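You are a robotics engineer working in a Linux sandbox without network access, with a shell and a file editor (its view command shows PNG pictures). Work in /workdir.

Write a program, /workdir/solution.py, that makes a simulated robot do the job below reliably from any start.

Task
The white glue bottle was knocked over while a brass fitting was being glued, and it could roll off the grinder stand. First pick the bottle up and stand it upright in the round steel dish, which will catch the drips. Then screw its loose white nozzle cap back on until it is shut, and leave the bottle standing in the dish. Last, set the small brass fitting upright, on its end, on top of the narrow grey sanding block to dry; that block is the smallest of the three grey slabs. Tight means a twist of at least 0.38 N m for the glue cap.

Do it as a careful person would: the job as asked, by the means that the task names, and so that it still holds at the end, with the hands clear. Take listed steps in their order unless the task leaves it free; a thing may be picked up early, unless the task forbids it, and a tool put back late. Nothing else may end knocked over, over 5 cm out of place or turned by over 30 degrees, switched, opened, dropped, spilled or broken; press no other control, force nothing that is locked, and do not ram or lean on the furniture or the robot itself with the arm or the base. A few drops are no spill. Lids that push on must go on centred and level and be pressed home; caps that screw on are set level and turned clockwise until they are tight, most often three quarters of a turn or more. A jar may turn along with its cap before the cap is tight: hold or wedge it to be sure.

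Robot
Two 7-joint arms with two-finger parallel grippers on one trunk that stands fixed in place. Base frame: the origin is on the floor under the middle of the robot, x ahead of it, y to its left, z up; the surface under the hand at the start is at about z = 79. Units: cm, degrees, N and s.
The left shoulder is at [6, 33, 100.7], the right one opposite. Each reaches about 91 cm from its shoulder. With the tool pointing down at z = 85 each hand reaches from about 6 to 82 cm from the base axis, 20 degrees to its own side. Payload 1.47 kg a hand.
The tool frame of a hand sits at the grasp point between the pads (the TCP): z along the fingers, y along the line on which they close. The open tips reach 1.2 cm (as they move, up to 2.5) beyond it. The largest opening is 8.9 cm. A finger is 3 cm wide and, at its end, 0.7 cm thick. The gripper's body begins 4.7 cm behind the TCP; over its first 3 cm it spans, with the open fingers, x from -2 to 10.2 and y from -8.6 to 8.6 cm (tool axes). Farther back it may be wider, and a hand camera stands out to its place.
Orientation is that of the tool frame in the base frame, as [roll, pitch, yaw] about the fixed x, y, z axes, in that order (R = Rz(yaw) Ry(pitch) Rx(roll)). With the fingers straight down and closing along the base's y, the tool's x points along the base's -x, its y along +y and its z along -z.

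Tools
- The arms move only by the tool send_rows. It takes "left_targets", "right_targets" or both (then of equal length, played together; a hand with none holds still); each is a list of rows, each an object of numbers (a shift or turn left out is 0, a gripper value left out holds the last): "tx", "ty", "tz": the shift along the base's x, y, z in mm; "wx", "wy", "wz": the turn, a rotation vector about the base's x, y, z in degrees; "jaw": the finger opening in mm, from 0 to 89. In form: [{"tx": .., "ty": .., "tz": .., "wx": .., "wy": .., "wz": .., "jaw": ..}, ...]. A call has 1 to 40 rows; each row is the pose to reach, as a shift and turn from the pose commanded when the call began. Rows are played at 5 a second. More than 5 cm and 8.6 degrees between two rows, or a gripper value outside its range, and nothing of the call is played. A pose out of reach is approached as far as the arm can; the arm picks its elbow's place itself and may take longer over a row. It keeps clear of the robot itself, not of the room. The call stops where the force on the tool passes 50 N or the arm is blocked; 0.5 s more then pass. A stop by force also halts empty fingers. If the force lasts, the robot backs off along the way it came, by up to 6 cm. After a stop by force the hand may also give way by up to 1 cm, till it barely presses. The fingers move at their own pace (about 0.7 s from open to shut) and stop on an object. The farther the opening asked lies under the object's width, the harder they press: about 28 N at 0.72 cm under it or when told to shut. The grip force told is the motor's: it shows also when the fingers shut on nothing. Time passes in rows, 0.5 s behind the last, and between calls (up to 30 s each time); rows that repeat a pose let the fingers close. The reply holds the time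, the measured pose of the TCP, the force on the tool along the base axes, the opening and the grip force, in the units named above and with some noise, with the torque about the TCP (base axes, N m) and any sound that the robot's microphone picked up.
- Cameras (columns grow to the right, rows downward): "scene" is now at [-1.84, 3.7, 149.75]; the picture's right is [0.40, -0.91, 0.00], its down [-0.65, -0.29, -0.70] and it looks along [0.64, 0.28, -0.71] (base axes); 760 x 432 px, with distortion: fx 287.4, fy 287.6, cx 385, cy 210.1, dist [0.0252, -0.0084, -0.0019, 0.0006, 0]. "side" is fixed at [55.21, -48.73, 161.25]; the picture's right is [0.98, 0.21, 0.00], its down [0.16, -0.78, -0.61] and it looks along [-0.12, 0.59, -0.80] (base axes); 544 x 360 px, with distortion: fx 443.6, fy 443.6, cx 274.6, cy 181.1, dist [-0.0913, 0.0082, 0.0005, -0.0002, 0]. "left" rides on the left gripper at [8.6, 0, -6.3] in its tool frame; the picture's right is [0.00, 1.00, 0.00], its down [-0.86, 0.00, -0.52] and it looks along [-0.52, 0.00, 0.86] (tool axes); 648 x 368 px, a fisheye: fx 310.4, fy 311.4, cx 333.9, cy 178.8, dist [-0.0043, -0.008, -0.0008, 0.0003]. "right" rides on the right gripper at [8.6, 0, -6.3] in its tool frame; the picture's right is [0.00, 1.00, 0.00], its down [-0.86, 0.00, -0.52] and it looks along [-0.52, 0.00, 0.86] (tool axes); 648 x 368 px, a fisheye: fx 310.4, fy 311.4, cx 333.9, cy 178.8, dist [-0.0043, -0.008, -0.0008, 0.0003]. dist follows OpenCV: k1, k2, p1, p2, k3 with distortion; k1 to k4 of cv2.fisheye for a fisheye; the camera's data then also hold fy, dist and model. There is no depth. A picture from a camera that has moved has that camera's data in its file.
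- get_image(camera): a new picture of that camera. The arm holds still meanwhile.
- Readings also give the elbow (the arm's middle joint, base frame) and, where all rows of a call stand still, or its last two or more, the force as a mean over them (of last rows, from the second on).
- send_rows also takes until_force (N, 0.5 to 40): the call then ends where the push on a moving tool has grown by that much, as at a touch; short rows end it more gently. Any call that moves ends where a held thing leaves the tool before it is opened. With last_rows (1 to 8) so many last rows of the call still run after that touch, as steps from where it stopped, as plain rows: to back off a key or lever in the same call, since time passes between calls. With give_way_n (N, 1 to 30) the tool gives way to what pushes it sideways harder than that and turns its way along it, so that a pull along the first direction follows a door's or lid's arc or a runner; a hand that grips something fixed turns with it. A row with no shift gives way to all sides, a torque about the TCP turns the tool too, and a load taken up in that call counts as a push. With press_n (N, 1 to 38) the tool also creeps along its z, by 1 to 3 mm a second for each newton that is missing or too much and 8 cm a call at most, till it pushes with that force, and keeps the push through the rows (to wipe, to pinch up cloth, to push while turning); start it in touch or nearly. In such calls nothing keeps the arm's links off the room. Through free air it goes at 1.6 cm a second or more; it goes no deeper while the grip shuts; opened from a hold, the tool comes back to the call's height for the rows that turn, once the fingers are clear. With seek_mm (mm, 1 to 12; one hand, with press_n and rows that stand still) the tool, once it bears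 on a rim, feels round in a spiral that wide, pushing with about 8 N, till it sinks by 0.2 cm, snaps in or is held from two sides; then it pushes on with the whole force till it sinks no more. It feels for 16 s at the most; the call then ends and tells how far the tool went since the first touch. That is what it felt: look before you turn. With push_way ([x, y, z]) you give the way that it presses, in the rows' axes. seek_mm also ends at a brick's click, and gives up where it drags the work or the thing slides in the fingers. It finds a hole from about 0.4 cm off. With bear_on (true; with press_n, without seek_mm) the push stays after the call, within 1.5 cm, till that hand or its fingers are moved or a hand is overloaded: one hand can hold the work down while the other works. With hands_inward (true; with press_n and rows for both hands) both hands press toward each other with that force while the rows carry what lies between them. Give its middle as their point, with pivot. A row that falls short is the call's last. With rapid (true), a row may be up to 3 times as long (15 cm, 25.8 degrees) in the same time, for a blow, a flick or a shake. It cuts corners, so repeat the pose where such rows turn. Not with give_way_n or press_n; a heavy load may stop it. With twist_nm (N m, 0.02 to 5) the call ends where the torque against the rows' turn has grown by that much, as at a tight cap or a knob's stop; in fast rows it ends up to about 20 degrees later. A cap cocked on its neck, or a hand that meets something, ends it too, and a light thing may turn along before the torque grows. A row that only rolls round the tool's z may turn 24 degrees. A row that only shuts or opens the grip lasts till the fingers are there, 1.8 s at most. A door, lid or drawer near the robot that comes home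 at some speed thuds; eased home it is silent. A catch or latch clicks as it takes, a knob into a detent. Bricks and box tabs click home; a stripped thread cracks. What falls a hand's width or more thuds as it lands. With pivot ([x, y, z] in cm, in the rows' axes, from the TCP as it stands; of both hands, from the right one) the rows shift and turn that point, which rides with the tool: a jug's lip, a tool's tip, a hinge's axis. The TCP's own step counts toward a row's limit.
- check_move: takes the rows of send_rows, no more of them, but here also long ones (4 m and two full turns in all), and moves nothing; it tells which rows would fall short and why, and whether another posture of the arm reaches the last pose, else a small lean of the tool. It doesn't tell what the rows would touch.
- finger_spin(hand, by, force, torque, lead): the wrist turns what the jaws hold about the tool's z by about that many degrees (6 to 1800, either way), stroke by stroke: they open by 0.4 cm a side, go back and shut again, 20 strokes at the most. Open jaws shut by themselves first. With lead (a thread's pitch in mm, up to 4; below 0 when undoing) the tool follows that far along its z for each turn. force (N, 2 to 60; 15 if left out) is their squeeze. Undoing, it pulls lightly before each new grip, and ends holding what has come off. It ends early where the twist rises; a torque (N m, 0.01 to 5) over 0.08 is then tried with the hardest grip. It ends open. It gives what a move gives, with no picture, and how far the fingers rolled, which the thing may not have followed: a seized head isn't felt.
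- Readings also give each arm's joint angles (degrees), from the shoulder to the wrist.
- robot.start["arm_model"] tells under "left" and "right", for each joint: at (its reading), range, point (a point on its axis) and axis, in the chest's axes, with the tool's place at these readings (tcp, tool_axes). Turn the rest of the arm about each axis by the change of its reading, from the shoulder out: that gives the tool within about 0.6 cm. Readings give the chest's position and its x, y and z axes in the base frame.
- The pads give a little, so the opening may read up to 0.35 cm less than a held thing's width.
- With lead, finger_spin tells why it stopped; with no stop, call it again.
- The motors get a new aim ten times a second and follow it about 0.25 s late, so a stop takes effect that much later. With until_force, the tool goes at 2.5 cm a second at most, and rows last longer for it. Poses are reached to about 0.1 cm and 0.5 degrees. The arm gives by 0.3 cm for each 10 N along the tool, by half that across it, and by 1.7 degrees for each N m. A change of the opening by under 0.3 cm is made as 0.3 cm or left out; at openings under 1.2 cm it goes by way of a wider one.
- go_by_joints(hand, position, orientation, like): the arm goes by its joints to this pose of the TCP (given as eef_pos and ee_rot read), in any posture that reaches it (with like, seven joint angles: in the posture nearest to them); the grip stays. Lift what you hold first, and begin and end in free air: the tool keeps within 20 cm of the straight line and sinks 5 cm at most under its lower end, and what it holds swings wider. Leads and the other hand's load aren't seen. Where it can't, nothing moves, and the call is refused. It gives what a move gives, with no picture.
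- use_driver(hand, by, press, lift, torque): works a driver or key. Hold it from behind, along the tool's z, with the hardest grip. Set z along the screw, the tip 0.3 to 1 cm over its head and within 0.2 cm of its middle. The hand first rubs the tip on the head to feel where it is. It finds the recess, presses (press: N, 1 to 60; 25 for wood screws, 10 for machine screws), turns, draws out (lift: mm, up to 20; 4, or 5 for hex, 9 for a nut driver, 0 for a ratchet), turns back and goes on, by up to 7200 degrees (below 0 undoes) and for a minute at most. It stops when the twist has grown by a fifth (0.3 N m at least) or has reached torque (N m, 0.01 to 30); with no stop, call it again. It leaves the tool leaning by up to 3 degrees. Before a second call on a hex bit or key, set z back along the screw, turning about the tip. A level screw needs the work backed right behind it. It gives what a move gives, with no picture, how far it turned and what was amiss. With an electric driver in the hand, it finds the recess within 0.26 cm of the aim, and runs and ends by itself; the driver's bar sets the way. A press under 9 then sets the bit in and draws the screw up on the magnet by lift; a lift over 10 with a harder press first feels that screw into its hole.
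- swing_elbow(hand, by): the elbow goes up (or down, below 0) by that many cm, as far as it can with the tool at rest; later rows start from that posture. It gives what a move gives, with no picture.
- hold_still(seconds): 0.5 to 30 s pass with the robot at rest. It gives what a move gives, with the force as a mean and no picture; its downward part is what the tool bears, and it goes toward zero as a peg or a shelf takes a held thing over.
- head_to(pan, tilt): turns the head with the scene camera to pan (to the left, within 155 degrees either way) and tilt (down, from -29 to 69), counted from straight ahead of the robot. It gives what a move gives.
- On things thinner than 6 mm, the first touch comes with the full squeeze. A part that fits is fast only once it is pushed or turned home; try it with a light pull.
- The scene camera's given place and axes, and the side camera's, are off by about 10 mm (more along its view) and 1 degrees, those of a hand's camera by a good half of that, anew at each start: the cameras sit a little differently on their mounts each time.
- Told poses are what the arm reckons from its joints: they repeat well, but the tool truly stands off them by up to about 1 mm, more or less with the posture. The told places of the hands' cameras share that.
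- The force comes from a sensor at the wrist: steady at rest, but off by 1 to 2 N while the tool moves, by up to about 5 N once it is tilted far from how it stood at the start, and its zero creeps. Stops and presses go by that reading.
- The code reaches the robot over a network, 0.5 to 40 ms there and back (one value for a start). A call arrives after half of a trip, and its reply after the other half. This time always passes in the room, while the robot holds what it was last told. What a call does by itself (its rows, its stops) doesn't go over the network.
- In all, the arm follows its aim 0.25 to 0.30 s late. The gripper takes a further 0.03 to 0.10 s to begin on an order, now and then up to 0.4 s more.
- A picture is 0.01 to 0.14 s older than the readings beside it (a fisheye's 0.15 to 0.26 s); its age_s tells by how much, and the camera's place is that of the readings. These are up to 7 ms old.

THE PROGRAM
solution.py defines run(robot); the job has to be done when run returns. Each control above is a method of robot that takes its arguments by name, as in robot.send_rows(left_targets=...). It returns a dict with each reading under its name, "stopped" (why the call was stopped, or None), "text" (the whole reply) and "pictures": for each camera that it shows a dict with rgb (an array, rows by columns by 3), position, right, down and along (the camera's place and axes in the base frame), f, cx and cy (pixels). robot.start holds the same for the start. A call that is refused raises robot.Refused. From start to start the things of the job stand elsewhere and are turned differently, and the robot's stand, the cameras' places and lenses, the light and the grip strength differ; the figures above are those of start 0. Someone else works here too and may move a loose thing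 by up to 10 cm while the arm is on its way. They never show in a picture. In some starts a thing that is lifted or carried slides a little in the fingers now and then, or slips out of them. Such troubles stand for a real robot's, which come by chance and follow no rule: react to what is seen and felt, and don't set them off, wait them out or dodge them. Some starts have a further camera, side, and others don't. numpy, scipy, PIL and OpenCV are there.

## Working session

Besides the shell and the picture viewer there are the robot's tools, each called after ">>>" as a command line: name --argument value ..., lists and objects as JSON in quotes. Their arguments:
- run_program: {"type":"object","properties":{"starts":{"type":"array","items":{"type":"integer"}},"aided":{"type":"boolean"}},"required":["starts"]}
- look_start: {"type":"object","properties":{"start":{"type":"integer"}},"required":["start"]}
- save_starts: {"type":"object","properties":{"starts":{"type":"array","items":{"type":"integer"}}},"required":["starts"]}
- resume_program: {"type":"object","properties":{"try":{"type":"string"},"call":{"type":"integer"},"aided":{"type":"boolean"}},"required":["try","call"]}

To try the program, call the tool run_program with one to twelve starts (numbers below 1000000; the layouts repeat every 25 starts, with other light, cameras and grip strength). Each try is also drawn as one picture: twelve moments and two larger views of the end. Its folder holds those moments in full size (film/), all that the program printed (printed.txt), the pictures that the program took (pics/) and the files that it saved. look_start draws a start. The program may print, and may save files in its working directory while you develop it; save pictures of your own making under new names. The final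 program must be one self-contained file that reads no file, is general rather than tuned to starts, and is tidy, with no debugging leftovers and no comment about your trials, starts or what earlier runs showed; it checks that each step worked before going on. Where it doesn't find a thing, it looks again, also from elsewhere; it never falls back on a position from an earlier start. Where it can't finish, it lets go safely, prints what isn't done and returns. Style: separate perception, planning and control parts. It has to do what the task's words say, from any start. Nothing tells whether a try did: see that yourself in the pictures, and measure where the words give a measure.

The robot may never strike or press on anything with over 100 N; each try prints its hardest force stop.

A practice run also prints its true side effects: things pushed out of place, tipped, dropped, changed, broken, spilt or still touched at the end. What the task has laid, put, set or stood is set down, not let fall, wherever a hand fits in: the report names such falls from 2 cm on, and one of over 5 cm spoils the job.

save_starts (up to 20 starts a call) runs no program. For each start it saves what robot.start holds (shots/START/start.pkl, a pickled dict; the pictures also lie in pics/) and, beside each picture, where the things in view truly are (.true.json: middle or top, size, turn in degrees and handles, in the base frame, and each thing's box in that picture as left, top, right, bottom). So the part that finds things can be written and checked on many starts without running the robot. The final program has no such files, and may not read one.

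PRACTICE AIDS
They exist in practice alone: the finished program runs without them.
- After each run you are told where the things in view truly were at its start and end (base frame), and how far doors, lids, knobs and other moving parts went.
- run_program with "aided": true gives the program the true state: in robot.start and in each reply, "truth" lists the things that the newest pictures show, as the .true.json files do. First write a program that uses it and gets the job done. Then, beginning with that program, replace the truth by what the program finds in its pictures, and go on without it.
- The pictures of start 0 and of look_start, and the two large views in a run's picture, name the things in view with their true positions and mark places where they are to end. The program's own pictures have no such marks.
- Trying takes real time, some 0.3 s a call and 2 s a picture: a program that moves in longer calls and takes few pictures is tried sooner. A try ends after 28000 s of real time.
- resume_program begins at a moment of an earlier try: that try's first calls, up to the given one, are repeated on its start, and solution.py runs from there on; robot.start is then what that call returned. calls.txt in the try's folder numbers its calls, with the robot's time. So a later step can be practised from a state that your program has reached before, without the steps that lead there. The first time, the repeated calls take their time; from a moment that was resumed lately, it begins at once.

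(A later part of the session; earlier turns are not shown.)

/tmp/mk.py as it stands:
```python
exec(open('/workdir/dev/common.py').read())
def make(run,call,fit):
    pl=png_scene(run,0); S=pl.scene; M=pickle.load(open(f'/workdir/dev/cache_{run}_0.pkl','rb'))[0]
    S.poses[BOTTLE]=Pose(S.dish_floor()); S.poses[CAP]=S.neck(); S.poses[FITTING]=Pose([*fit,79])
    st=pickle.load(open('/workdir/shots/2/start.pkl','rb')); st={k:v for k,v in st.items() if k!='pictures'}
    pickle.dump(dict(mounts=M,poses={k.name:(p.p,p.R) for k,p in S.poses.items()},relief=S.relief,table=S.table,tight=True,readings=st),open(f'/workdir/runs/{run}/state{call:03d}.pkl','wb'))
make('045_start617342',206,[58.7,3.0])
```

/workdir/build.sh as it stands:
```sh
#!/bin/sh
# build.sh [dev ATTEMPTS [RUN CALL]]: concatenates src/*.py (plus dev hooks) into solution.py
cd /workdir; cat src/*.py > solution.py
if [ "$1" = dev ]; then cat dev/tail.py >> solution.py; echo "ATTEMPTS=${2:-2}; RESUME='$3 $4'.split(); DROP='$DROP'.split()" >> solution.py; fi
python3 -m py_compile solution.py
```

```bash
cd /workdir; cut -c1-220 runs/046_start617342/log.txt; ls runs/046_start617342 | tr '\n' ' '
```

```text
336s c206 STEP stand_fitting
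336s c206 carries 0s brass fitting  0.0 0 []
336s c206 carries 0s brass fitting grasp_choices 0.0 0 []
336s c206 carries 2s brass fitting rough_grasp_choices 0.0 0 []
336s c206 dish_shift 15s [-7.79  4.5   0.  ]
336s c206 slide to [42.27 -1.19 78.99]
372s c213 travel right [44.4 -0.1 95.5] yaw-45 lean55 7s True [ 39  20  27 106 -58  89 -49] off 1
373s c215 find glue bottle right True [0.78, 0.69] err [-0.13  0.1   0.06] tilt 0.0/0 true [49.9, -5.7, 88.7]
379s c219 still glue bottle True [0.88, 0.88] err [-0.13  0.1   0.06] tilt 0.0/0 true [49.9, -5.7, 88.7]
396s c226 stop stopped in ro the force on the tool change [('right', [41.89, -0.92, 90.68], [0.7, 0.7, -4.1])]
404s c230 travel right [32.7  4.3 95.2] yaw-30 lean20 6s True [ 30   0  33 121 -23  62 -75] off 4
405s c232 find glue bottle right True [0.72, 0.47] err [-0.05 -0.07  0.41] tilt 0.5/0 true [43.4, -2.1, 88.7]
406s c234 find steel dish right False [0.45, 0.44, 0.18] err [-1.03  1.11 -0.01] tilt 0.0/0 true [43.3, -2.3, 81.1]
409s c235 travel right [32.5  4.5 99.8] yaw-30 lean-0 6s True [ 26  -4  28 115   2  68 -97] off 8
410s c237 find steel dish right False [0.46, 0.45] err [-1.03  1.11 -0.01] tilt 0.0/0 true [43.3, -2.3, 81.1]
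413s c238 travel right [ 42.3   5.2 109.2] yaw-90 lean-20 5s True [ 19  -2  21 103  17  66 -55] off 12
414s c240 find steel dish right True [0.59, 0.32] err [-0.06  0.05 -0.01] tilt 0.0/0 true [43.3, -2.3, 81.1]
414s c240 slid err [-0.06  0.05 -0.01] tilt 0.0/0 true [43.3, -2.3, 81.1] err [-0.05 -0.07  0.41] tilt 0.5/0 true [43.4, -2.1, 88.7]
414s c240 setback: the dish was in the way of the brass fitting, and has been slid aside
433s c258 travel left [ 42.5  -4.  115. ] yaw0 lean28 4s True [  37   -6   17  101  -22   69 -121] off 6
485s c312 survey 54s lock [72.8  1.6 83.6] 0  cap [43.3 -2.  99.2] 0 ting [58.7  3.  80.6] 0
485s c312 MISSED glue bottle [43.4, -2.1, 88.7] 0
485s c312 MISSED steel dish [43.3, -2.3, 81.1] 0
485s c312 STEP stand_bottle
485s c312 setback: the glue bottle was not found
564s c362 travel right [ 42.5   4.  115. ] yaw0 lean28 4s True [  36   -6   17  100  -22   69 -121] off 6
581s c380 survey 53s lock [72.8  1.6 83.6] 0  cap [43.4 -2.1 99.2] 0 ting [58.7  3.  80.6] 0
581s c380 MISSED glue bottle [43.4, -2.1, 88.7] 0
581s c380 MISSED steel dish [43.3, -2.3, 81.1] 0
581s c380 STEP stand_bottle
581s c380 setback: the glue bottle was not found
616s c383 not done: stand the glue bottle in the dish; stand the brass fitting on the block; slide the dish back
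616s c383 end, real 714
calls.txt film film.png log.txt pics printed.txt scene.pkl scene312.pkl scene380.pkl solution.py state206.pkl state312.pkl state380.pkl v215.pkl v219.pkl v232.pkl v234.pkl v237.pkl v240.pkl v248.pkl v251.pkl v254.pkl v257.pkl v260.pkl v263.pkl v266.pkl v269.pkl v272.pkl v276.pkl v284.pkl v287.pkl v290.pkl v293.pkl v296.pkl v299.pkl v302.pkl v305.pkl v308.pkl v312.pkl v318.pkl v321.pkl v324.pkl v327.pkl v330.pkl v333.pkl v336.pkl v339.pkl v342.pkl v346.pkl v352.pkl v355.pkl v358.pkl v361.pkl v364.pkl v367.pkl v370.pkl v373.pkl v376.pkl v380.pkl 
```

```bash
cd /workdir && ls && wc -l src/*.py && cat build.sh && ls runs | tail -8
```

```text
__pycache__
build.sh
dev
pics
runs
shots
solution.py
src
start0
  216 src/1a_models.py
   70 src/1b_shapes.py
   40 src/1c_things.py
  196 src/2a_views.py
  231 src/2b_find.py
  141 src/2c_scene.py
  460 src/3_planning.py
  124 src/4_control.py
  458 src/5_job.py
 1936 total
#!/bin/sh
# build.sh [dev ATTEMPTS [RUN CALL]]: concatenates src/*.py (plus dev hooks) into solution.py
cd /workdir; cat src/*.py > solution.py
if [ "$1" = dev ]; then cat dev/tail.py >> solution.py; echo "ATTEMPTS=${2:-2}; RESUME='$3 $4'.split(); DROP='$DROP'.split()" >> solution.py; fi
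python3 -m py_compile solution.py
044_start245678
044_start371904
044_start488120
045_start503117
045_start617342
045_start729861
045_start834409
046_start617342
```

```bash
cd /workdir && cat src/2a_views.py src/2c_scene.py
```

```text
# ======================================================================================
# Perception: cameras, the relief of the bench, and finding the things
# ======================================================================================

class View:
    """One picture of a hand camera, with the means to go between pixels and places."""

    def __init__(self, hand, picture, tool, opening, mount, other_arm):
        axes = np.array([picture[name] for name in ("right", "down", "along")]).T
        self.hand = hand
        self.tool = tool
        self.other_arm = other_arm
        self.told = Pose(picture["position"], Rotation.from_matrix(axes).as_matrix())
        self.focal = np.array([picture["f"], picture["fy"]])
        self.centre = np.array([picture["cx"], picture["cy"]])
        self.lens = np.r_[picture["dist"][::-1], 1.0]
        self.rgb = np.ascontiguousarray(picture["rgb"], np.uint8)
        self.smooth = cv2.GaussianBlur(self.rgb.astype(np.float32), (0, 0), 0.7)
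        self.remount(mount)
        self.clear = (length(self.pixels() - self.centre) < 1.02 * self.focal[0]).astype(np.uint8)
        self.hide_fingers(opening)

    def remount(self, mount):
        """Correct the told camera pose by `mount`: a turn and a shift in the camera's own axes."""
        self.pose = self.told @ Pose(mount[3:], rotation(mount[:3]))

    def pixels(self):
        return np.indices(self.rgb.shape[:2])[::-1].transpose(1, 2, 0)

    def project(self, points):
        local = (points - self.pose.p) @ self.pose.R
        radius = length(local[..., :2]) + 1e-9
        angle = np.arctan2(radius, local[..., 2])
        bent = angle * np.polyval(self.lens, np.minimum(angle, 1.3) ** 2)
        return local[..., :2] * (bent / radius)[..., None] * self.focal + self.centre

    def own_rays(self, pixels):
        """Directions of pixels in the camera's own axes."""
        offset = (pixels - self.centre) / self.focal
        angle = bent = length(offset)
        for _ in range(5):
            angle = bent / np.polyval(self.lens, angle ** 2)
        return np.concatenate([unit(offset) * np.sin(angle)[..., None], np.cos(angle)[..., None]], -1)

    def sees(self, points):
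        """Which of the points fall on the unhidden part of the picture."""
        column, row = np.moveaxis(np.rint(self.project(points)).astype(int), -1, 0)
        rows, columns = self.clear.shape
        inside = (row >= 0) & (row < rows) & (column >= 0) & (column < columns)
        return inside & (self.clear[row * inside, column * inside] > 0)

    def hide_fingers(self, opening):
        tip = finger_reach(opening)
        for side in (-1, 1):
            for inner, outer, far, near in ((-0.1, 1.3, 0.2, -3), (-0.1, 1.8, -2.2, -6), (-0.7, 2.6, -4.6, -8)):
                across = side * (opening / 2 + np.array([inner, outer]))
                box = self.tool(list(itertools.product((-1.7, 1.7), across, (tip + far, tip + near))))
                cv2.fillConvexPoly(self.clear, cv2.convexHull(np.rint(self.project(box)).astype(np.int32)), 0)


def sample(image, pixels, mode=cv2.INTER_LINEAR):
    return cv2.remap(image, pixels.astype(np.float32), None, mode)


def calibrate(views):
    """The mount error of one camera: features must meet in space, most of them on the table."""
    sift = cv2.SIFT_create(contrastThreshold=0.015)
    features = []
    for view in views:
        mask = cv2.erode(view.clear, np.ones((11, 11), np.uint8))
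        points, marks = sift.detectAndCompute(cv2.cvtColor(view.rgb, cv2.COLOR_RGB2GRAY), mask)
        if len(points) > 20:
            features.append((view, view.own_rays(np.array([point.pt for point in points]) - 0.25), marks))
    matches = []
    for (a, rays_a, marks_a), (b, rays_b, marks_b) in itertools.combinations(features, 2):
        pairs = np.array([(best.queryIdx, best.trainIdx) for best, second
                          in cv2.BFMatcher().knnMatch(marks_a, marks_b, 2) if best.distance < 0.7 * second.distance])
        if len(pairs) > 8 and length(a.told.p - b.told.p) > 3:
            matches.append((a, rays_a[pairs[:, 0]], b, rays_b[pairs[:, 1]]))

    def misfit(mount, table_weight):
        for view in views:
            view.remount(mount)
        terms = [0.7 * mount]
        for a, rays_a, b, rays_b in matches:
            rays_a, rays_b = rays_a @ a.pose.R.T, rays_b @ b.pose.R.T
            plane_a, plane_b = (np.cross(b.pose.p - a.pose.p, rays) for rays in (rays_a, rays_b))
            across = np.cross(rays_a, rays_b)
            distance = (plane_b * across).sum(1) / (across ** 2).sum(1)
            terms += [a.focal[0] * (plane_a * rays_b).sum(1) / np.hypot(length(plane_a), length(plane_b)),
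                      table_weight * (a.pose.p[2] + distance * rays_a[:, 2] - TABLE_Z)]
        return np.concatenate(terms)

    mount = np.zeros(6)
    for scale, table_weight in ((3.0, 0), (1.0, 0), (0.4, 2)):
        mount = least_squares(misfit, mount, args=(table_weight,), loss="cauchy", f_scale=scale, max_nfev=40).x
    for view in views:
        view.remount(mount)
    return mount


def stereo_ranges(view, partner, rays):
    """The distance along each of the view's rays, by matching within the planes that hold both cameras."""
    per_radian, disparities = 300, 160
    base = partner.pose.p - view.pose.p
    normal = unit(np.cross(view.pose.axis, base))
    axes = np.array([unit(base), normal, np.cross(unit(base), normal)])
    local = rays @ axes.T
    along, around = np.arcsin(local[..., 0].clip(-1, 1)), np.arctan2(local[..., 1], local[..., 2])
    origin = np.array([along.min() - disparities / per_radian, around.min()])
    a, b = np.meshgrid(np.arange(origin[0], along.max(), 1 / per_radian),
                       np.arange(origin[1], around.max(), 1 / per_radian))
    directions = np.dstack([np.sin(a), np.cos(a) * np.sin(b), np.cos(a) * np.cos(b)]) @ axes
    images, clear = [], []
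    for each in (view, partner):
        pixels = each.project(each.pose.p + directions)
        images.append(sample((255 * (each.smooth / 255) ** 0.7).astype(np.uint8), pixels))
        clear.append(sample(each.clear, pixels, cv2.INTER_NEAREST) > 0)
    matcher = cv2.StereoSGBM_create(0, disparities, 3, P1=150, P2=1200, disp12MaxDiff=1, uniquenessRatio=10,
                                    speckleWindowSize=120, speckleRange=2, preFilterCap=31,
                                    mode=cv2.STEREO_SGBM_MODE_HH4)
    bands = zip(*(np.array_split(image, len(image) // 400 + 1) for image in images))   # to save memory
    shift = np.vstack([matcher.compute(*pair) for pair in bands]).astype(np.float32) / 16
    source = (np.arange(shift.shape[1]) - shift).clip(0, shift.shape[1] - 1).astype(int)
    shift[~clear[0] | ~np.take_along_axis(clear[1], source, 1)] = 0
    parallax = sample(shift, (np.dstack([along, around]) - origin) * per_radian, cv2.INTER_NEAREST) / per_radian
    return np.where(parallax > 0.01, length(base) * np.cos(along - parallax) / np.sin(parallax.clip(0.01)), np.nan)


class Grid:
    """Square cells over a level rectangle."""

    def __init__(self, low, high, step):
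        self.low, self.step = np.array(low, float), step
        self.shape = tuple(np.rint((np.array(high) - self.low) / step).astype(int) + 1)
        self.xy = self.low + step * np.indices(self.shape).transpose(1, 2, 0)

    def points(self, z):
        return np.dstack([self.xy, np.broadcast_to(z, self.shape)])

    def cells(self, points):
        cells = np.rint((points[..., :2] - self.low) / self.step).astype(int).clip(0, np.array(self.shape) - 1)
        return cells[..., 0], cells[..., 1]


BENCH = Grid((24, -66), (100, 60), 0.5)
WORK_AREA = Grid((24, -50), (88, 46), 0.25)


def measure_relief(views):
    """The height of the topmost surface over each cell of BENCH; NaN where nothing was seen."""
    def remoteness(a, b):
        apart = length(a.pose.p - b.pose.p)
        return apart + 15 * length(a.pose.axis - b.pose.axis) + 100 * (apart < 3)

    scans, cloud = [], []
    low, high = [*BENCH.low, TABLE_Z - 1], [*BENCH.xy[-1, -1], 130]
    for view in views:
        rays = view.own_rays(view.pixels()) @ view.pose.R.T
        for partner in sorted(views, key=lambda other: remoteness(view, other))[:2]:
            if remoteness(view, partner) < 20:
                ranges = stereo_ranges(view, partner, rays).astype(np.float32)
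                scans.append((view, ranges))
                points = (view.pose.p + rays * ranges[..., None])[::2, ::2].reshape(-1, 3)
                cloud.append(points[((points > low) & (points < high)).all(1)])
    cloud = np.concatenate(cloud)
    cloud = cloud[np.unique(np.floor(cloud / 0.4) @ [1, 1e3, 1e6], return_index=True)[1]]
    support, conflict = np.zeros((2, len(cloud)))
    for view, ranges in scans:
        seen = view.sees(cloud)
        column, row = np.rint(view.project(cloud[seen])).astype(int).T
        beyond = ranges[row, column] - length(cloud[seen] - view.pose.p)
        support[seen] += np.abs(beyond) < 0.6
        conflict[seen] += beyond > 1.5
    cloud = cloud[(support >= 3) & (support > conflict)]
    relief = np.full(BENCH.shape, np.nan)
    np.fmax.at(relief, BENCH.cells(cloud), cloud[:, 2])
    return relief


def without(relief, surface):
    """The relief with the thing that has these surface points taken out of it."""
    footprint = np.zeros(BENCH.shape, np.uint8)
    cv2.fillConvexPoly(footprint, cv2.convexHull(np.int32(BENCH.cells(surface))[::-1].T.copy()), 1)
    near = ndimage.distance_transform_edt(footprint == 0) * BENCH.step < 1.6
    return np.where(near & ~(relief > surface[:, 2].max() + 1.6), TABLE_Z, relief)


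def tidied(relief):
    """The relief with unseen cells filled from their neighbours, and without stray specks."""
    nearest_seen = ndimage.distance_transform_edt(np.isnan(relief), return_distances=False, return_indices=True)
    relief = relief[tuple(nearest_seen)]
    relief = np.minimum(relief, ndimage.rank_filter(relief, -4, size=5))
    return np.where(relief < TABLE_Z + 6, ndimage.grey_opening(relief, 4), relief)


class Scene:
    """What is known of the bench: the poses of the things, and the relief of everything else."""

    FIELD_HEIGHT = 50

    def __init__(self, released):
        self.poses, self.released = {}, released
        self.table = np.zeros(BENCH.shape, bool)   # cells that are well within the table top
        self.set_relief(np.where(BENCH.xy[..., 0] < 56, TABLE_Z + 22, TABLE_Z + 34))   # until the bench is seen

    def set_relief(self, relief):
        self.relief = np.where(relief > TABLE_Z + 1.3, relief - 0.3, 0)
        solid = self.relief[..., None] >= TABLE_Z + np.arange(0, self.FIELD_HEIGHT, BENCH.step)
        self.field = np.full(solid.shape, self.FIELD_HEIGHT, np.float32)
        if solid.any():
            self.field[:] = ndimage.distance_transform_edt(~solid) * BENCH.step
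            self.field -= ndimage.distance_transform_edt(solid) * BENCH.step

    def distance_to_things(self, points, ignore=()):
        distance = np.full(points.shape[:-1], float(self.FIELD_HEIGHT))
        for thing, pose in self.poses.items():
            if thing not in ignore:
                distance = np.minimum(distance, thing.shape.distance(pose.inverse()(points)))
        return distance

    def distance(self, points, ignore=(), slack=0.0):
        """How far points lie from everything on the table but the things in `ignore` (below 0: inside).
        The relief counts as farther by `slack`."""
        cells = (points - [*BENCH.low, TABLE_Z]) / BENCH.step
        distance = ndimage.map_coordinates(self.field, np.moveaxis(cells, -1, 0), order=1, mode="nearest")
        return np.minimum(distance + slack, self.distance_to_things(points, ignore))

    def distance_to_supports(self, points):
        """How far points lie from the table and the block."""
        others = [thing for thing in self.poses if thing is not BLOCK]
        return np.minimum(points[..., 2] - TABLE_Z, self.distance_to_things(points, others))

    def hides(self, thing, points, eye, other_arm, distance=None):
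        """Which points of the thing something else, or the other arm, hides from the eye."""
        sight = points + np.geomspace(0.03, 0.95, 36)[:, None, None] * (eye - points)
        return np.minimum((distance or self.distance)(sight, (thing,)), sphere_distance(sight, other_arm)).min(0) < 0

    def hider(self, thing, distance=None):
        return lambda view, points: self.hides(thing, points, view.pose.p, view.other_arm, distance)

    def dish_floor(self):
        return self.poses[DISH](DISH_FLOOR * Z)

    def block_top(self):
        return self.poses[BLOCK](BLOCK.shape.height * Z)

    def neck(self):
        """The pose of a cap that sits on the bottle's neck."""
        return self.poses[BOTTLE] @ Pose(BOTTLE.shape.height * Z)

    def riders(self):
        """The dish and what goes along with it."""
        return (DISH, BOTTLE, CAP) if self.cap_is_on_neck() else (DISH, BOTTLE)

    def poses_after_slide(self, shift):
        return {**self.poses, **{thing: self.poses[thing].shifted(shift) for thing in self.riders()}}

    def dish_can_slide(self, shift):
        surface = np.vstack([self.poses[thing](thing.shape.surface) for thing in self.riders()])
        way = np.linspace(0, shift + DISH_PLAY * unit(shift), 12)
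        gaps = self.distance(surface + way[:, None], self.riders()).min(1)
        return gaps.min() > min(0.6, gaps[0] - 0.1) and self.table[BENCH.cells(self.poses[DISH].p + 1.3 * shift)]

    def supports(self, thing, grid):
        """The heights at which the thing may rest, each with the cells where it may."""
        free = self.relief[BENCH.cells(grid.xy)] < TABLE_Z + thing.shape.height + 4
        if thing in (CAP, FITTING) and BOTTLE in self.poses:
            free &= BOTTLE.shape.distance(self.poses[BOTTLE].inverse()(grid.points(TABLE_Z + 3.6))) > 0
        in_dish = thing is not DISH and DISH in self.poses and length(grid.xy - self.dish_floor()[:2]) < 5.0
        yield TABLE_Z, free & np.logical_not(in_dish)
        if np.any(in_dish):
            yield self.dish_floor()[2], free & in_dish
        elif thing is BOTTLE:
            yield TABLE_Z + DISH_FLOOR, free & (self.relief[BENCH.cells(grid.xy)] > TABLE_Z + 14)
        if thing is FITTING and BLOCK in self.poses:
            top = self.block_top()[2]
            yield top, BLOCK.shape.distance(self.poses[BLOCK].inverse()(grid.points(top))) < 0.1

    def sightings(self, thing, views, grid, hidden, relief=None):
        for support, allowed in self.supports(thing, grid):
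            if allowed.any():
                yield from search_round(thing, views, grid, support, allowed, hidden, relief)
        if thing is CAP and BOTTLE in self.poses and self.poses[BOTTLE].tilt < 10:
            yield fit_outline(CAP.shape, self.neck(), views, (0.3, 0.3, 0.3, 0, 0, 0), hidden)
        if thing is DISH and BOTTLE in self.poses and self.poses[BOTTLE].tilt < 10:
            yield fit_resting(DISH, Pose([*self.poses[BOTTLE].p[:2], TABLE_Z]), views, hidden)

    def note(self, thing, pose):
        self.poses[thing] = with_its_top(pose, self.released.get(thing, pose)) if thing is FITTING else pose

    def survey(self, views):
        """Find all things anew, and take the rest of the relief as fixed."""
        relief, earlier, self.poses = measure_relief(views), self.poses, {}
        level = ndimage.binary_opening(np.abs(relief - TABLE_Z) < 0.7)
        self.table = ndimage.binary_erosion(ndimage.binary_closing(level, iterations=10), iterations=7)
        for thing in (BLOCK, BOTTLE, DISH, CAP, FITTING):
            self.relief, hidden = tidied(relief), self.hider(thing, self.distance_to_things)
            found = (search_block(views, relief, hidden) if thing is BLOCK else
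                     self.sightings(thing, views, WORK_AREA, hidden, self.relief if thing is BOTTLE else None))
            found = [*found, *(refits(thing, earlier[thing], views, hidden) if thing in earlier else ())]
            pose = best_of(found, least=0.35 if thing is FITTING else 0.5)   # little else has the colour of brass
            if pose:
                self.note(thing, pose)
                relief = without(relief, pose(thing.shape.surface))
        self.set_relief(tidied(relief))

    def is_still_there(self, thing, view):
        pose = best_of(refits(thing, self.poses[thing], [view], self.hider(thing)), least=0.4)
        return pose is not None and thing.is_near(pose, self.poses[thing])

    def find_again(self, thing, view):
        """Update the thing's pose from a new view, also if it was moved. Tells whether it was seen."""
        last, hidden = self.poses[thing], self.hider(thing)
        pose = best_of(refits(thing, last, [view], hidden), least=0.55)
        if pose is None and thing is not BLOCK:
            around = Grid(thing.centre(last)[:2] - 20, thing.centre(last)[:2] + 20, 0.25)
            pose = best_of(self.sightings(thing, [view], around, hidden))
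        if pose:
            self.note(thing, pose)
        return pose is not None

    def bottle_stands_in_dish(self):
        if BOTTLE not in self.poses or DISH not in self.poses:
            return False
        return self.poses[BOTTLE].tilt < 5 and length(self.poses[BOTTLE].p - self.dish_floor()) < 1.7

    def cap_is_on_neck(self):
        return CAP in self.poses and BOTTLE in self.poses and length(self.poses[CAP].p - self.neck().p) < 1.0

    def fitting_stands_on_block(self):
        if FITTING not in self.poses or BLOCK not in self.poses:
            return False
        on_top = self.poses[BLOCK].inverse()(self.poses[FITTING].p) - BLOCK.shape.height * Z
        return self.poses[FITTING].tilt < 10 and (np.abs(on_top) < [8.0, 2.7, 1.2]).all()
```

```bash
cd /workdir && cat src/2b_find.py src/1c_things.py
```

```text
@dataclass
class Sighting:
    """A fitted pose, and how well the pictures bear it out (about 0.3 by chance, 1 at best)."""
    pose: Pose
    merit: float


def scan_edges(shape, pose, views, frame, reach, hidden):
    """Edge strength across the projected outline, every half pixel up to `reach` pixels to each side;
    by how many pixels each outline point moves for a shift or turn about the axes of `frame`;
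    and the number of outline points, seen or not."""
    offsets = np.arange(-reach - 0.5, reach + 0.75, 0.5)[:, None]
    strengths, gains, total = [np.zeros((0, len(offsets) - 2))], [np.zeros((0, 6))], 0
    for view in views:
        eye = pose.inverse()(view.pose.p)
        points, directions = shape.outline(eye, max(0.04 * shape.radius, length(eye - shape.middle) / 70))
        points, directions = pose(points), directions @ pose.R.T
        seen = view.sees(points) & ~hidden(view, points)
        if not seen.any():
            continue
        total += len(points)
        points, directions = points[seen], directions[seen]
        pixels = view.project(points)
        slopes = np.stack([100 * (view.project(points + 0.01 * axis) - pixels) for axis in (X, Y, Z)], -1)
        along = unit(np.einsum("nij,nj->ni", slopes, directions))
        across = along[:, ::-1] * [1, -1]
        lines = sum(sample(view.smooth, (pixels + step * along)[:, None] + offsets * across[:, None])
                    for step in (-1.5, 0, 1.5)) / 3
        strengths.append(length(lines[:, 2:] - lines[:, :-2]) / (lines.mean((1, 2))[:, None] + 30))
        pull = np.einsum("ni,nij->nj", across, slopes)
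        gains.append(np.c_[pull @ frame, np.radians(np.cross(points - pose(shape.middle), pull)) @ frame])
    return np.vstack(strengths), np.vstack(gains), total


def fit_outline(shape, guess, views, doubt, hidden, frame=np.eye(3)):
    """Fit the shape's outline to the edges in the views.
    `doubt` says how far the guess may be off: three shifts and three turns, in the axes of `frame`."""
    doubt = np.array(doubt, float)

    def moved(change):
        shift, turn = frame @ (change * doubt)[:3], frame @ (change * doubt)[3:]
        return guess.turned(turn, guess(shape.middle)).shifted(shift)

    change, trials = np.zeros(6), np.random.default_rng(0).normal(size=(700, 6))
    trials[0] = 0
    for spread, blur, reach in ((1.0, 4.0, 40), (0.35, 2.0, 16), (0.12, 1.0, 8)):
        strength, gain, _ = scan_edges(shape, moved(change), views, frame, reach, hidden)
        if len(gain) < 12:
            return Sighting(guess, 0.0)
        evidence = ndimage.gaussian_filter1d(strength / (strength + 0.08), 2 * blur, axis=1)
        index = np.rint(2 * (reach + (spread * trials * doubt) @ gain.T)).astype(int).clip(0, 4 * reach)
        change = change + spread * trials[evidence[np.arange(len(gain)), index].sum(1).argmax()]

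    for window in (2.5, 1.5, 1.0, 1.0):
        strength, gain, total = scan_edges(shape, moved(change), views, frame, 6, hidden)
        if len(gain) < 12:
            return Sighting(guess, 0.0)
        left, level, right = strength[:, :-2], strength[:, 1:-1], strength[:, 2:]
        offsets = np.arange(-5.5, 5.75, 0.5) + 0.25 * (right - left) / (2 * level - left - right).clip(1e-6)
        weights = ((level >= left) & (level > right)) * level / (level + 0.08) / (1 + (offsets / window) ** 2) ** 2
        best = (np.arange(len(gain)), weights.argmax(1))
        weight, miss, gain = weights[best], offsets[best].clip(-6, 6), gain * doubt
        change = change + np.linalg.solve(gain.T * weight @ gain + np.eye(6), gain.T @ (weight * miss) - change)
    hits = (np.abs(miss) < 1.2) & (level[best] > 0.03) & (level[best] >= 0.7 * strength[:, 7:-7].max(1))
    return Sighting(moved(change), hits.sum() / max(len(hits), 0.3 * total))


def bore_shows(pose, views):
    """Whether the fitting's dark bore is seen where its upper end should be."""
    ring = np.array([heading(yaw) for yaw in range(0, 360, 30)])
    points = pose(FITTING.shape.height * Z + np.array([0.25 * ring, 0.85 * ring]))
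    tones = [np.median(sample(view.smooth, view.project(points))[..., 0], 1)
             for view in views if view.sees(points[0, 0])]
    return bool(tones) and np.median([bore / (rim + 1) for bore, rim in tones]) < 0.6


def fit_silhouette(guess, views, hidden):
    """Shift and turn the lying fitting until it covers the brass in the views.
    Its edges alone, with their threads and glints, don't tell which way it points."""
    centre, sights, brass = FITTING.centre(guess), [], []
    square = Grid((-3, -3), (3, 3), 0.15).points(0).reshape(-1, 3)
    for view in views:
        patch = centre + square @ rotation(swing(Z, unit(centre - view.pose.p))).T
        patch = patch[view.sees(patch) & ~hidden(view, patch)]
        if len(patch):
            cue = sample(colour_cue(FITTING, view), view.project(patch)[None])[0]
            brass.append(np.interp(cue - np.median(cue), (0.4 * FITTING.contrast, 1.1 * FITTING.contrast), (0, 1)))
            sights.append(patch + np.linspace(-1.8, 1.8, 10)[:, None, None] * unit(patch - view.pose.p))
    if not sights:
        return guess
    sights, brass = np.hstack(sights), np.hstack(brass)

    def moved(change):
        return guess.turned(((45 * change[2] + 90) % 180 - 90) * Z, centre).shifted(np.r_[change[:2], 0])

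    def misfit(change):
        gaps = FITTING.shape.distance(moved(change).inverse()(sights)).min(0)
        return np.interp(gaps, (-0.15, 0.15), (1, 0)) - brass

    def slopes(change):
        return np.transpose([5 * (misfit(change + step) - misfit(change - step)) for step in 0.1 * np.eye(3)])

    fits = [least_squares(misfit, [0, 0, turn], slopes, method="lm", max_nfev=8) for turn in range(4)]
    return moved(min(fits, key=lambda fit: fit.cost).x)


def fit_resting(thing, guess, views, hidden, doubt=0.5):
    """Fit a thing that lies or stands on a level support, in the views nearest to it."""
    centre = thing.centre(guess)
    views = sorted((view for view in views if view.sees(guess(thing.shape.surface)).any()),
                   key=lambda view: length(view.pose.p - centre))[:20 if thing is BLOCK else 6]
    if thing is FITTING and guess.tilt > 45:
        guess, doubt = fit_silhouette(guess, views[:3], hidden), 0.05
    height_doubt = 0.6 if thing is BLOCK else 0.06
    yaw_doubt = 50 / thing.shape.radius if guess.tilt > 45 or thing is BLOCK else 0
    return fit_outline(thing.shape, guess, views, doubt * np.array([1, 1, height_doubt, 0, 0, yaw_doubt]), hidden)


def refits(thing, pose, views, hidden):
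    """Sightings of a thing at its last pose, and near it."""
    return [fit_resting(thing, pose, views, hidden, doubt) for doubt in (0.12, 0.5)]


def with_its_top(fitting, released):
    """The fitting's ends look alike. If it lies, its top is taken to be the end that points as it did
    when it was `released` from the fingers or, if it has toppled since, away from there."""
    centre = FITTING.centre(fitting)
    expected = released.axis + released.axis[2] * unit((centre - FITTING.centre(released)) * (X + Y))
    return fitting.turned(180 * Z, centre) if fitting.axis @ expected < 0 else fitting


def colour_cue(thing, view):
    """How much more each pixel looks like the thing than most of the picture does."""
    tones = np.log(view.smooth + 8)
    if thing.colour:
        cue = tones @ np.array(thing.colour, np.float32)
    else:
        cue = cv2.morphologyEx(tones[..., 2], cv2.MORPH_GRADIENT, np.ones((3, 3))).clip(0, 0.8)
    return cue - np.median(cue[view.clear > 0])


def brass_share(pose, view):
    """How much of the fitting's body, at this pose, falls on brass in the picture."""
    points = pose(0.3 * FITTING.shape.middle + 0.7 * FITTING.shape.surface)
    return np.mean(sample(colour_cue(FITTING, view), view.project(points)[None]) > FITTING.contrast)


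def fit_held(thing, tool, pose, views, hidden):
    """Sightings of a thing that was at `pose` in the fingers and may since have turned or slid, most likely down."""
    turn, down = min(14, 60 / thing.shape.height), -tool.R[2] * (X + Z)
    slides = [x * X + z * Z for x, z in itertools.product((0, -0.7, 0.7), repeat=2)]
    slides += [drop * down for drop in (1.4, 2.0, 2.6) if thing is not CAP]   # a cap would have fallen out by then
    for slide, tip in itertools.product(slides, (0, -turn, turn)):
        guess = tool @ pose.turned(tip * Y, 1.5 * Z).shifted(slide)
        sighting = fit_outline(thing.shape, guess, views, (0.3, 0.08, 0.3, 1, turn / 3, 1), hidden, tool.R)
        if thing is FITTING:
            sighting.merit *= np.interp(brass_share(sighting.pose, views[0]), (0.5, 0.8), (0, 1.2))
        fitted = tool.inverse() @ sighting.pose
        shift = tool.R @ (thing.centre(fitted) - thing.centre(pose))
        change = length(shift) + angle_between(fitted.axis, pose.axis) / turn
        yield Sighting(fitted, sighting.merit - 0.04 * change - 0.1 * length([*shift[:2], max(shift[2], 0)]))


def top_view(thing, views, grid, z):
    """How strongly each cell at height `z` looks like the thing, in nearly all views that see it."""
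    points = grid.points(z)
    layers = [np.where(view.sees(points), sample(colour_cue(thing, view), view.project(points)), np.inf)
              for view in views]
    count = np.isfinite(layers).sum(0)
    lowest = np.take_along_axis(np.sort(layers, 0), (count // 4)[None], 0)[0]
    return np.where(count > 0, lowest, 0).astype(np.float32)


def contrast_map(picture, step, section):
    """How far the cells under `section` stand out from those round it, on its weaker sides."""
    gap = ndimage.distance_transform_edt(~ndimage.binary_fill_holes(section)) * step
    rows, columns = np.indices(section.shape) - len(section) // 2
    sector = np.floor(np.arctan2(rows, columns) / (2 * np.pi) * 6) % 6
    contrasts = []
    for k in range(6):
        inside, around = (mask & (sector == k) for mask in (section, (gap > 0.5) & (gap < 1.5)))
        contrasts.append(cv2.filter2D(picture, -1, inside / max(inside.sum(), 1) - around / around.sum()))
    return np.sort(contrasts, 0)[:4].mean(0)


def propose(thing, rest, picture, grid, allowed):
    """The cells and yaws at which a top view looks most like the thing at this rest, with their contrasts."""
    tilt, level = rest
    half = grid.step * np.ceil((max(thing.shape.radius, thing.shape.height / 2) * 1.15 + 1.5) / grid.step)
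    patch = Grid((-half, -half), (half, half), grid.step).points(level)
    yaws = np.arange(0, 360, 10 if half > 6 else 30) if tilt or thing is BLOCK else [0]
    sections = [thing.shape.distance(thing.resting(tilt, yaw, np.zeros(3)).inverse()(patch)) < 0.05 for yaw in yaws]
    contrast = np.array([contrast_map(picture, grid.step, section) for section in sections])
    best = np.where(allowed, contrast.max(0), 0)
    peaks = np.argwhere((best == ndimage.maximum_filter(best, int(half / grid.step))) & (best > 0.5 * thing.contrast))
    peaks = sorted(map(tuple, peaks), key=lambda cell: -best[cell])[:4]
    return [(cell, yaws[contrast[(..., *cell)].argmax()], best[cell]) for cell in peaks]


def search_round(thing, views, grid, support, allowed, hidden, relief=None):
    """Sightings of a round thing, in any of its rests, on a support at the given height.
    A relief that still holds the thing helps to make it stand out."""
    for tilt, level in thing.rests:
        picture = top_view(thing, views, grid, support + level)
        if relief is not None:
            picture += np.float32(thing.contrast) * (relief[BENCH.cells(grid.xy)] > support + level)
        for cell, yaw, contrast in propose(thing, (tilt, level), picture, grid, allowed):
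            for turn in (0, 180) if tilt and thing is not FITTING else (0,):
                guess = thing.resting(tilt, yaw + turn, np.r_[grid.xy[cell], support])
                sighting = fit_resting(thing, guess, views, hidden)
                if thing is FITTING and not tilt:
                    sighting.merit *= 1.3 if bore_shows(sighting.pose, views) else 0.5
                yield Sighting(sighting.pose, sighting.merit * min(1, contrast / thing.contrast))


def search_block(views, relief, hidden):
    """Sightings of the block, as a grey plateau of its size in the relief."""
    height = ndimage.median_filter(np.nan_to_num(relief, nan=TABLE_Z), 3)
    raised = (height > TABLE_Z + BLOCK.shape.height - 1) & (height < TABLE_Z + 3 * BLOCK.shape.height)
    picture = top_view(BLOCK, views, BENCH, height) - np.float32(0.3) * ~raised
    underside = ndimage.median_filter(height, 9) - BLOCK.shape.height - 0.4
    for cell, yaw, _ in propose(BLOCK, BLOCK.rests[0], picture, BENCH, raised):
        yield fit_resting(BLOCK, BLOCK.resting(0, yaw, np.r_[BENCH.xy[cell], underside[cell]]), views, hidden)


def best_of(sightings, least=0.5):
    """The pose of the best sighting, or None if even that is doubtful."""
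    best = max(sightings, key=lambda sighting: sighting.merit, default=None)
    return best.pose if best and best.merit >= least else None


@dataclass(frozen=True)
class Thing:
    name: str
    shape: object
    rests: tuple        # for each way it can lie: its tilt, and the height at which it is best seen
    colour: tuple       # weights of log RGB that make it stand out; None if only its edges do
    contrast: float     # by how much it then stands out at least
    width: float = 0.0  # between the fingers

    def resting(self, tilt, yaw, spot):
        """Its pose with its middle over `spot` and its lowest point at the height of that spot."""
        R = rotation(yaw * Z) @ rotation(tilt * Y)
        return Pose(spot - (R @ self.shape.middle) * [1, 1, 0] - (self.shape.surface @ R[2]).min() * Z, R)

    def centre(self, pose):
        return pose(self.shape.middle)

    def is_near(self, a, b):
        shift, turn = length(self.centre(a) - self.centre(b)), angle_between(a.axis, b.axis)
        return shift < 0.8 and turn < 1 + 50 / self.shape.height

    def lowest(self, pose):
        return pose(self.shape.surface)[:, 2].min()


WHITE, BRASS, GREY = (0, 0, 1), (-1, 2, -1), (-1, 0, 1)
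DISH_FLOOR = 1.4
DISH_PLAY = 1.2   # how far the bottle can stand from the middle of the dish
BOTTLE = Thing("glue bottle", RoundShape([(3.55, 0), (3.62, 13.1), (1.55, 15.95), (1.55, 16.6)]),
               rests=((90, 3.6), (0, 9.0)), colour=WHITE, contrast=0.4, width=7.15)
CAP = Thing("glue cap", RoundShape([(1.8, 0), (1.8, 1.6), (0.55, 1.65), (0.3, 4.2)]),
            rests=((0, 1.5), (90, 1.8), (120, 1.7)), colour=WHITE, contrast=0.35, width=3.6)
FITTING = Thing("brass fitting", RoundShape([(1.05, 0), (1.05, 1.2), (1.3, 1.2), (1.3, 2.0), (1.05, 2.0),
                                             (1.05, 3.2), (0.65, 3.2), (0.65, 0.1)]),
                rests=((0, 1.6), (90, 1.25)), colour=BRASS, contrast=0.2, width=2.5)
DISH = Thing("steel dish", RoundShape([(4.2, 0), (6.0, 4.2), (5.7, 4.2), (4.95, DISH_FLOOR)]),
             rests=((0, 4.1),), colour=None, contrast=0.1)
BLOCK = Thing("sanding block", SlabShape((19.7, 8.0, 4.0)), rests=((0, 3.9),), colour=GREY, contrast=0.2)
```

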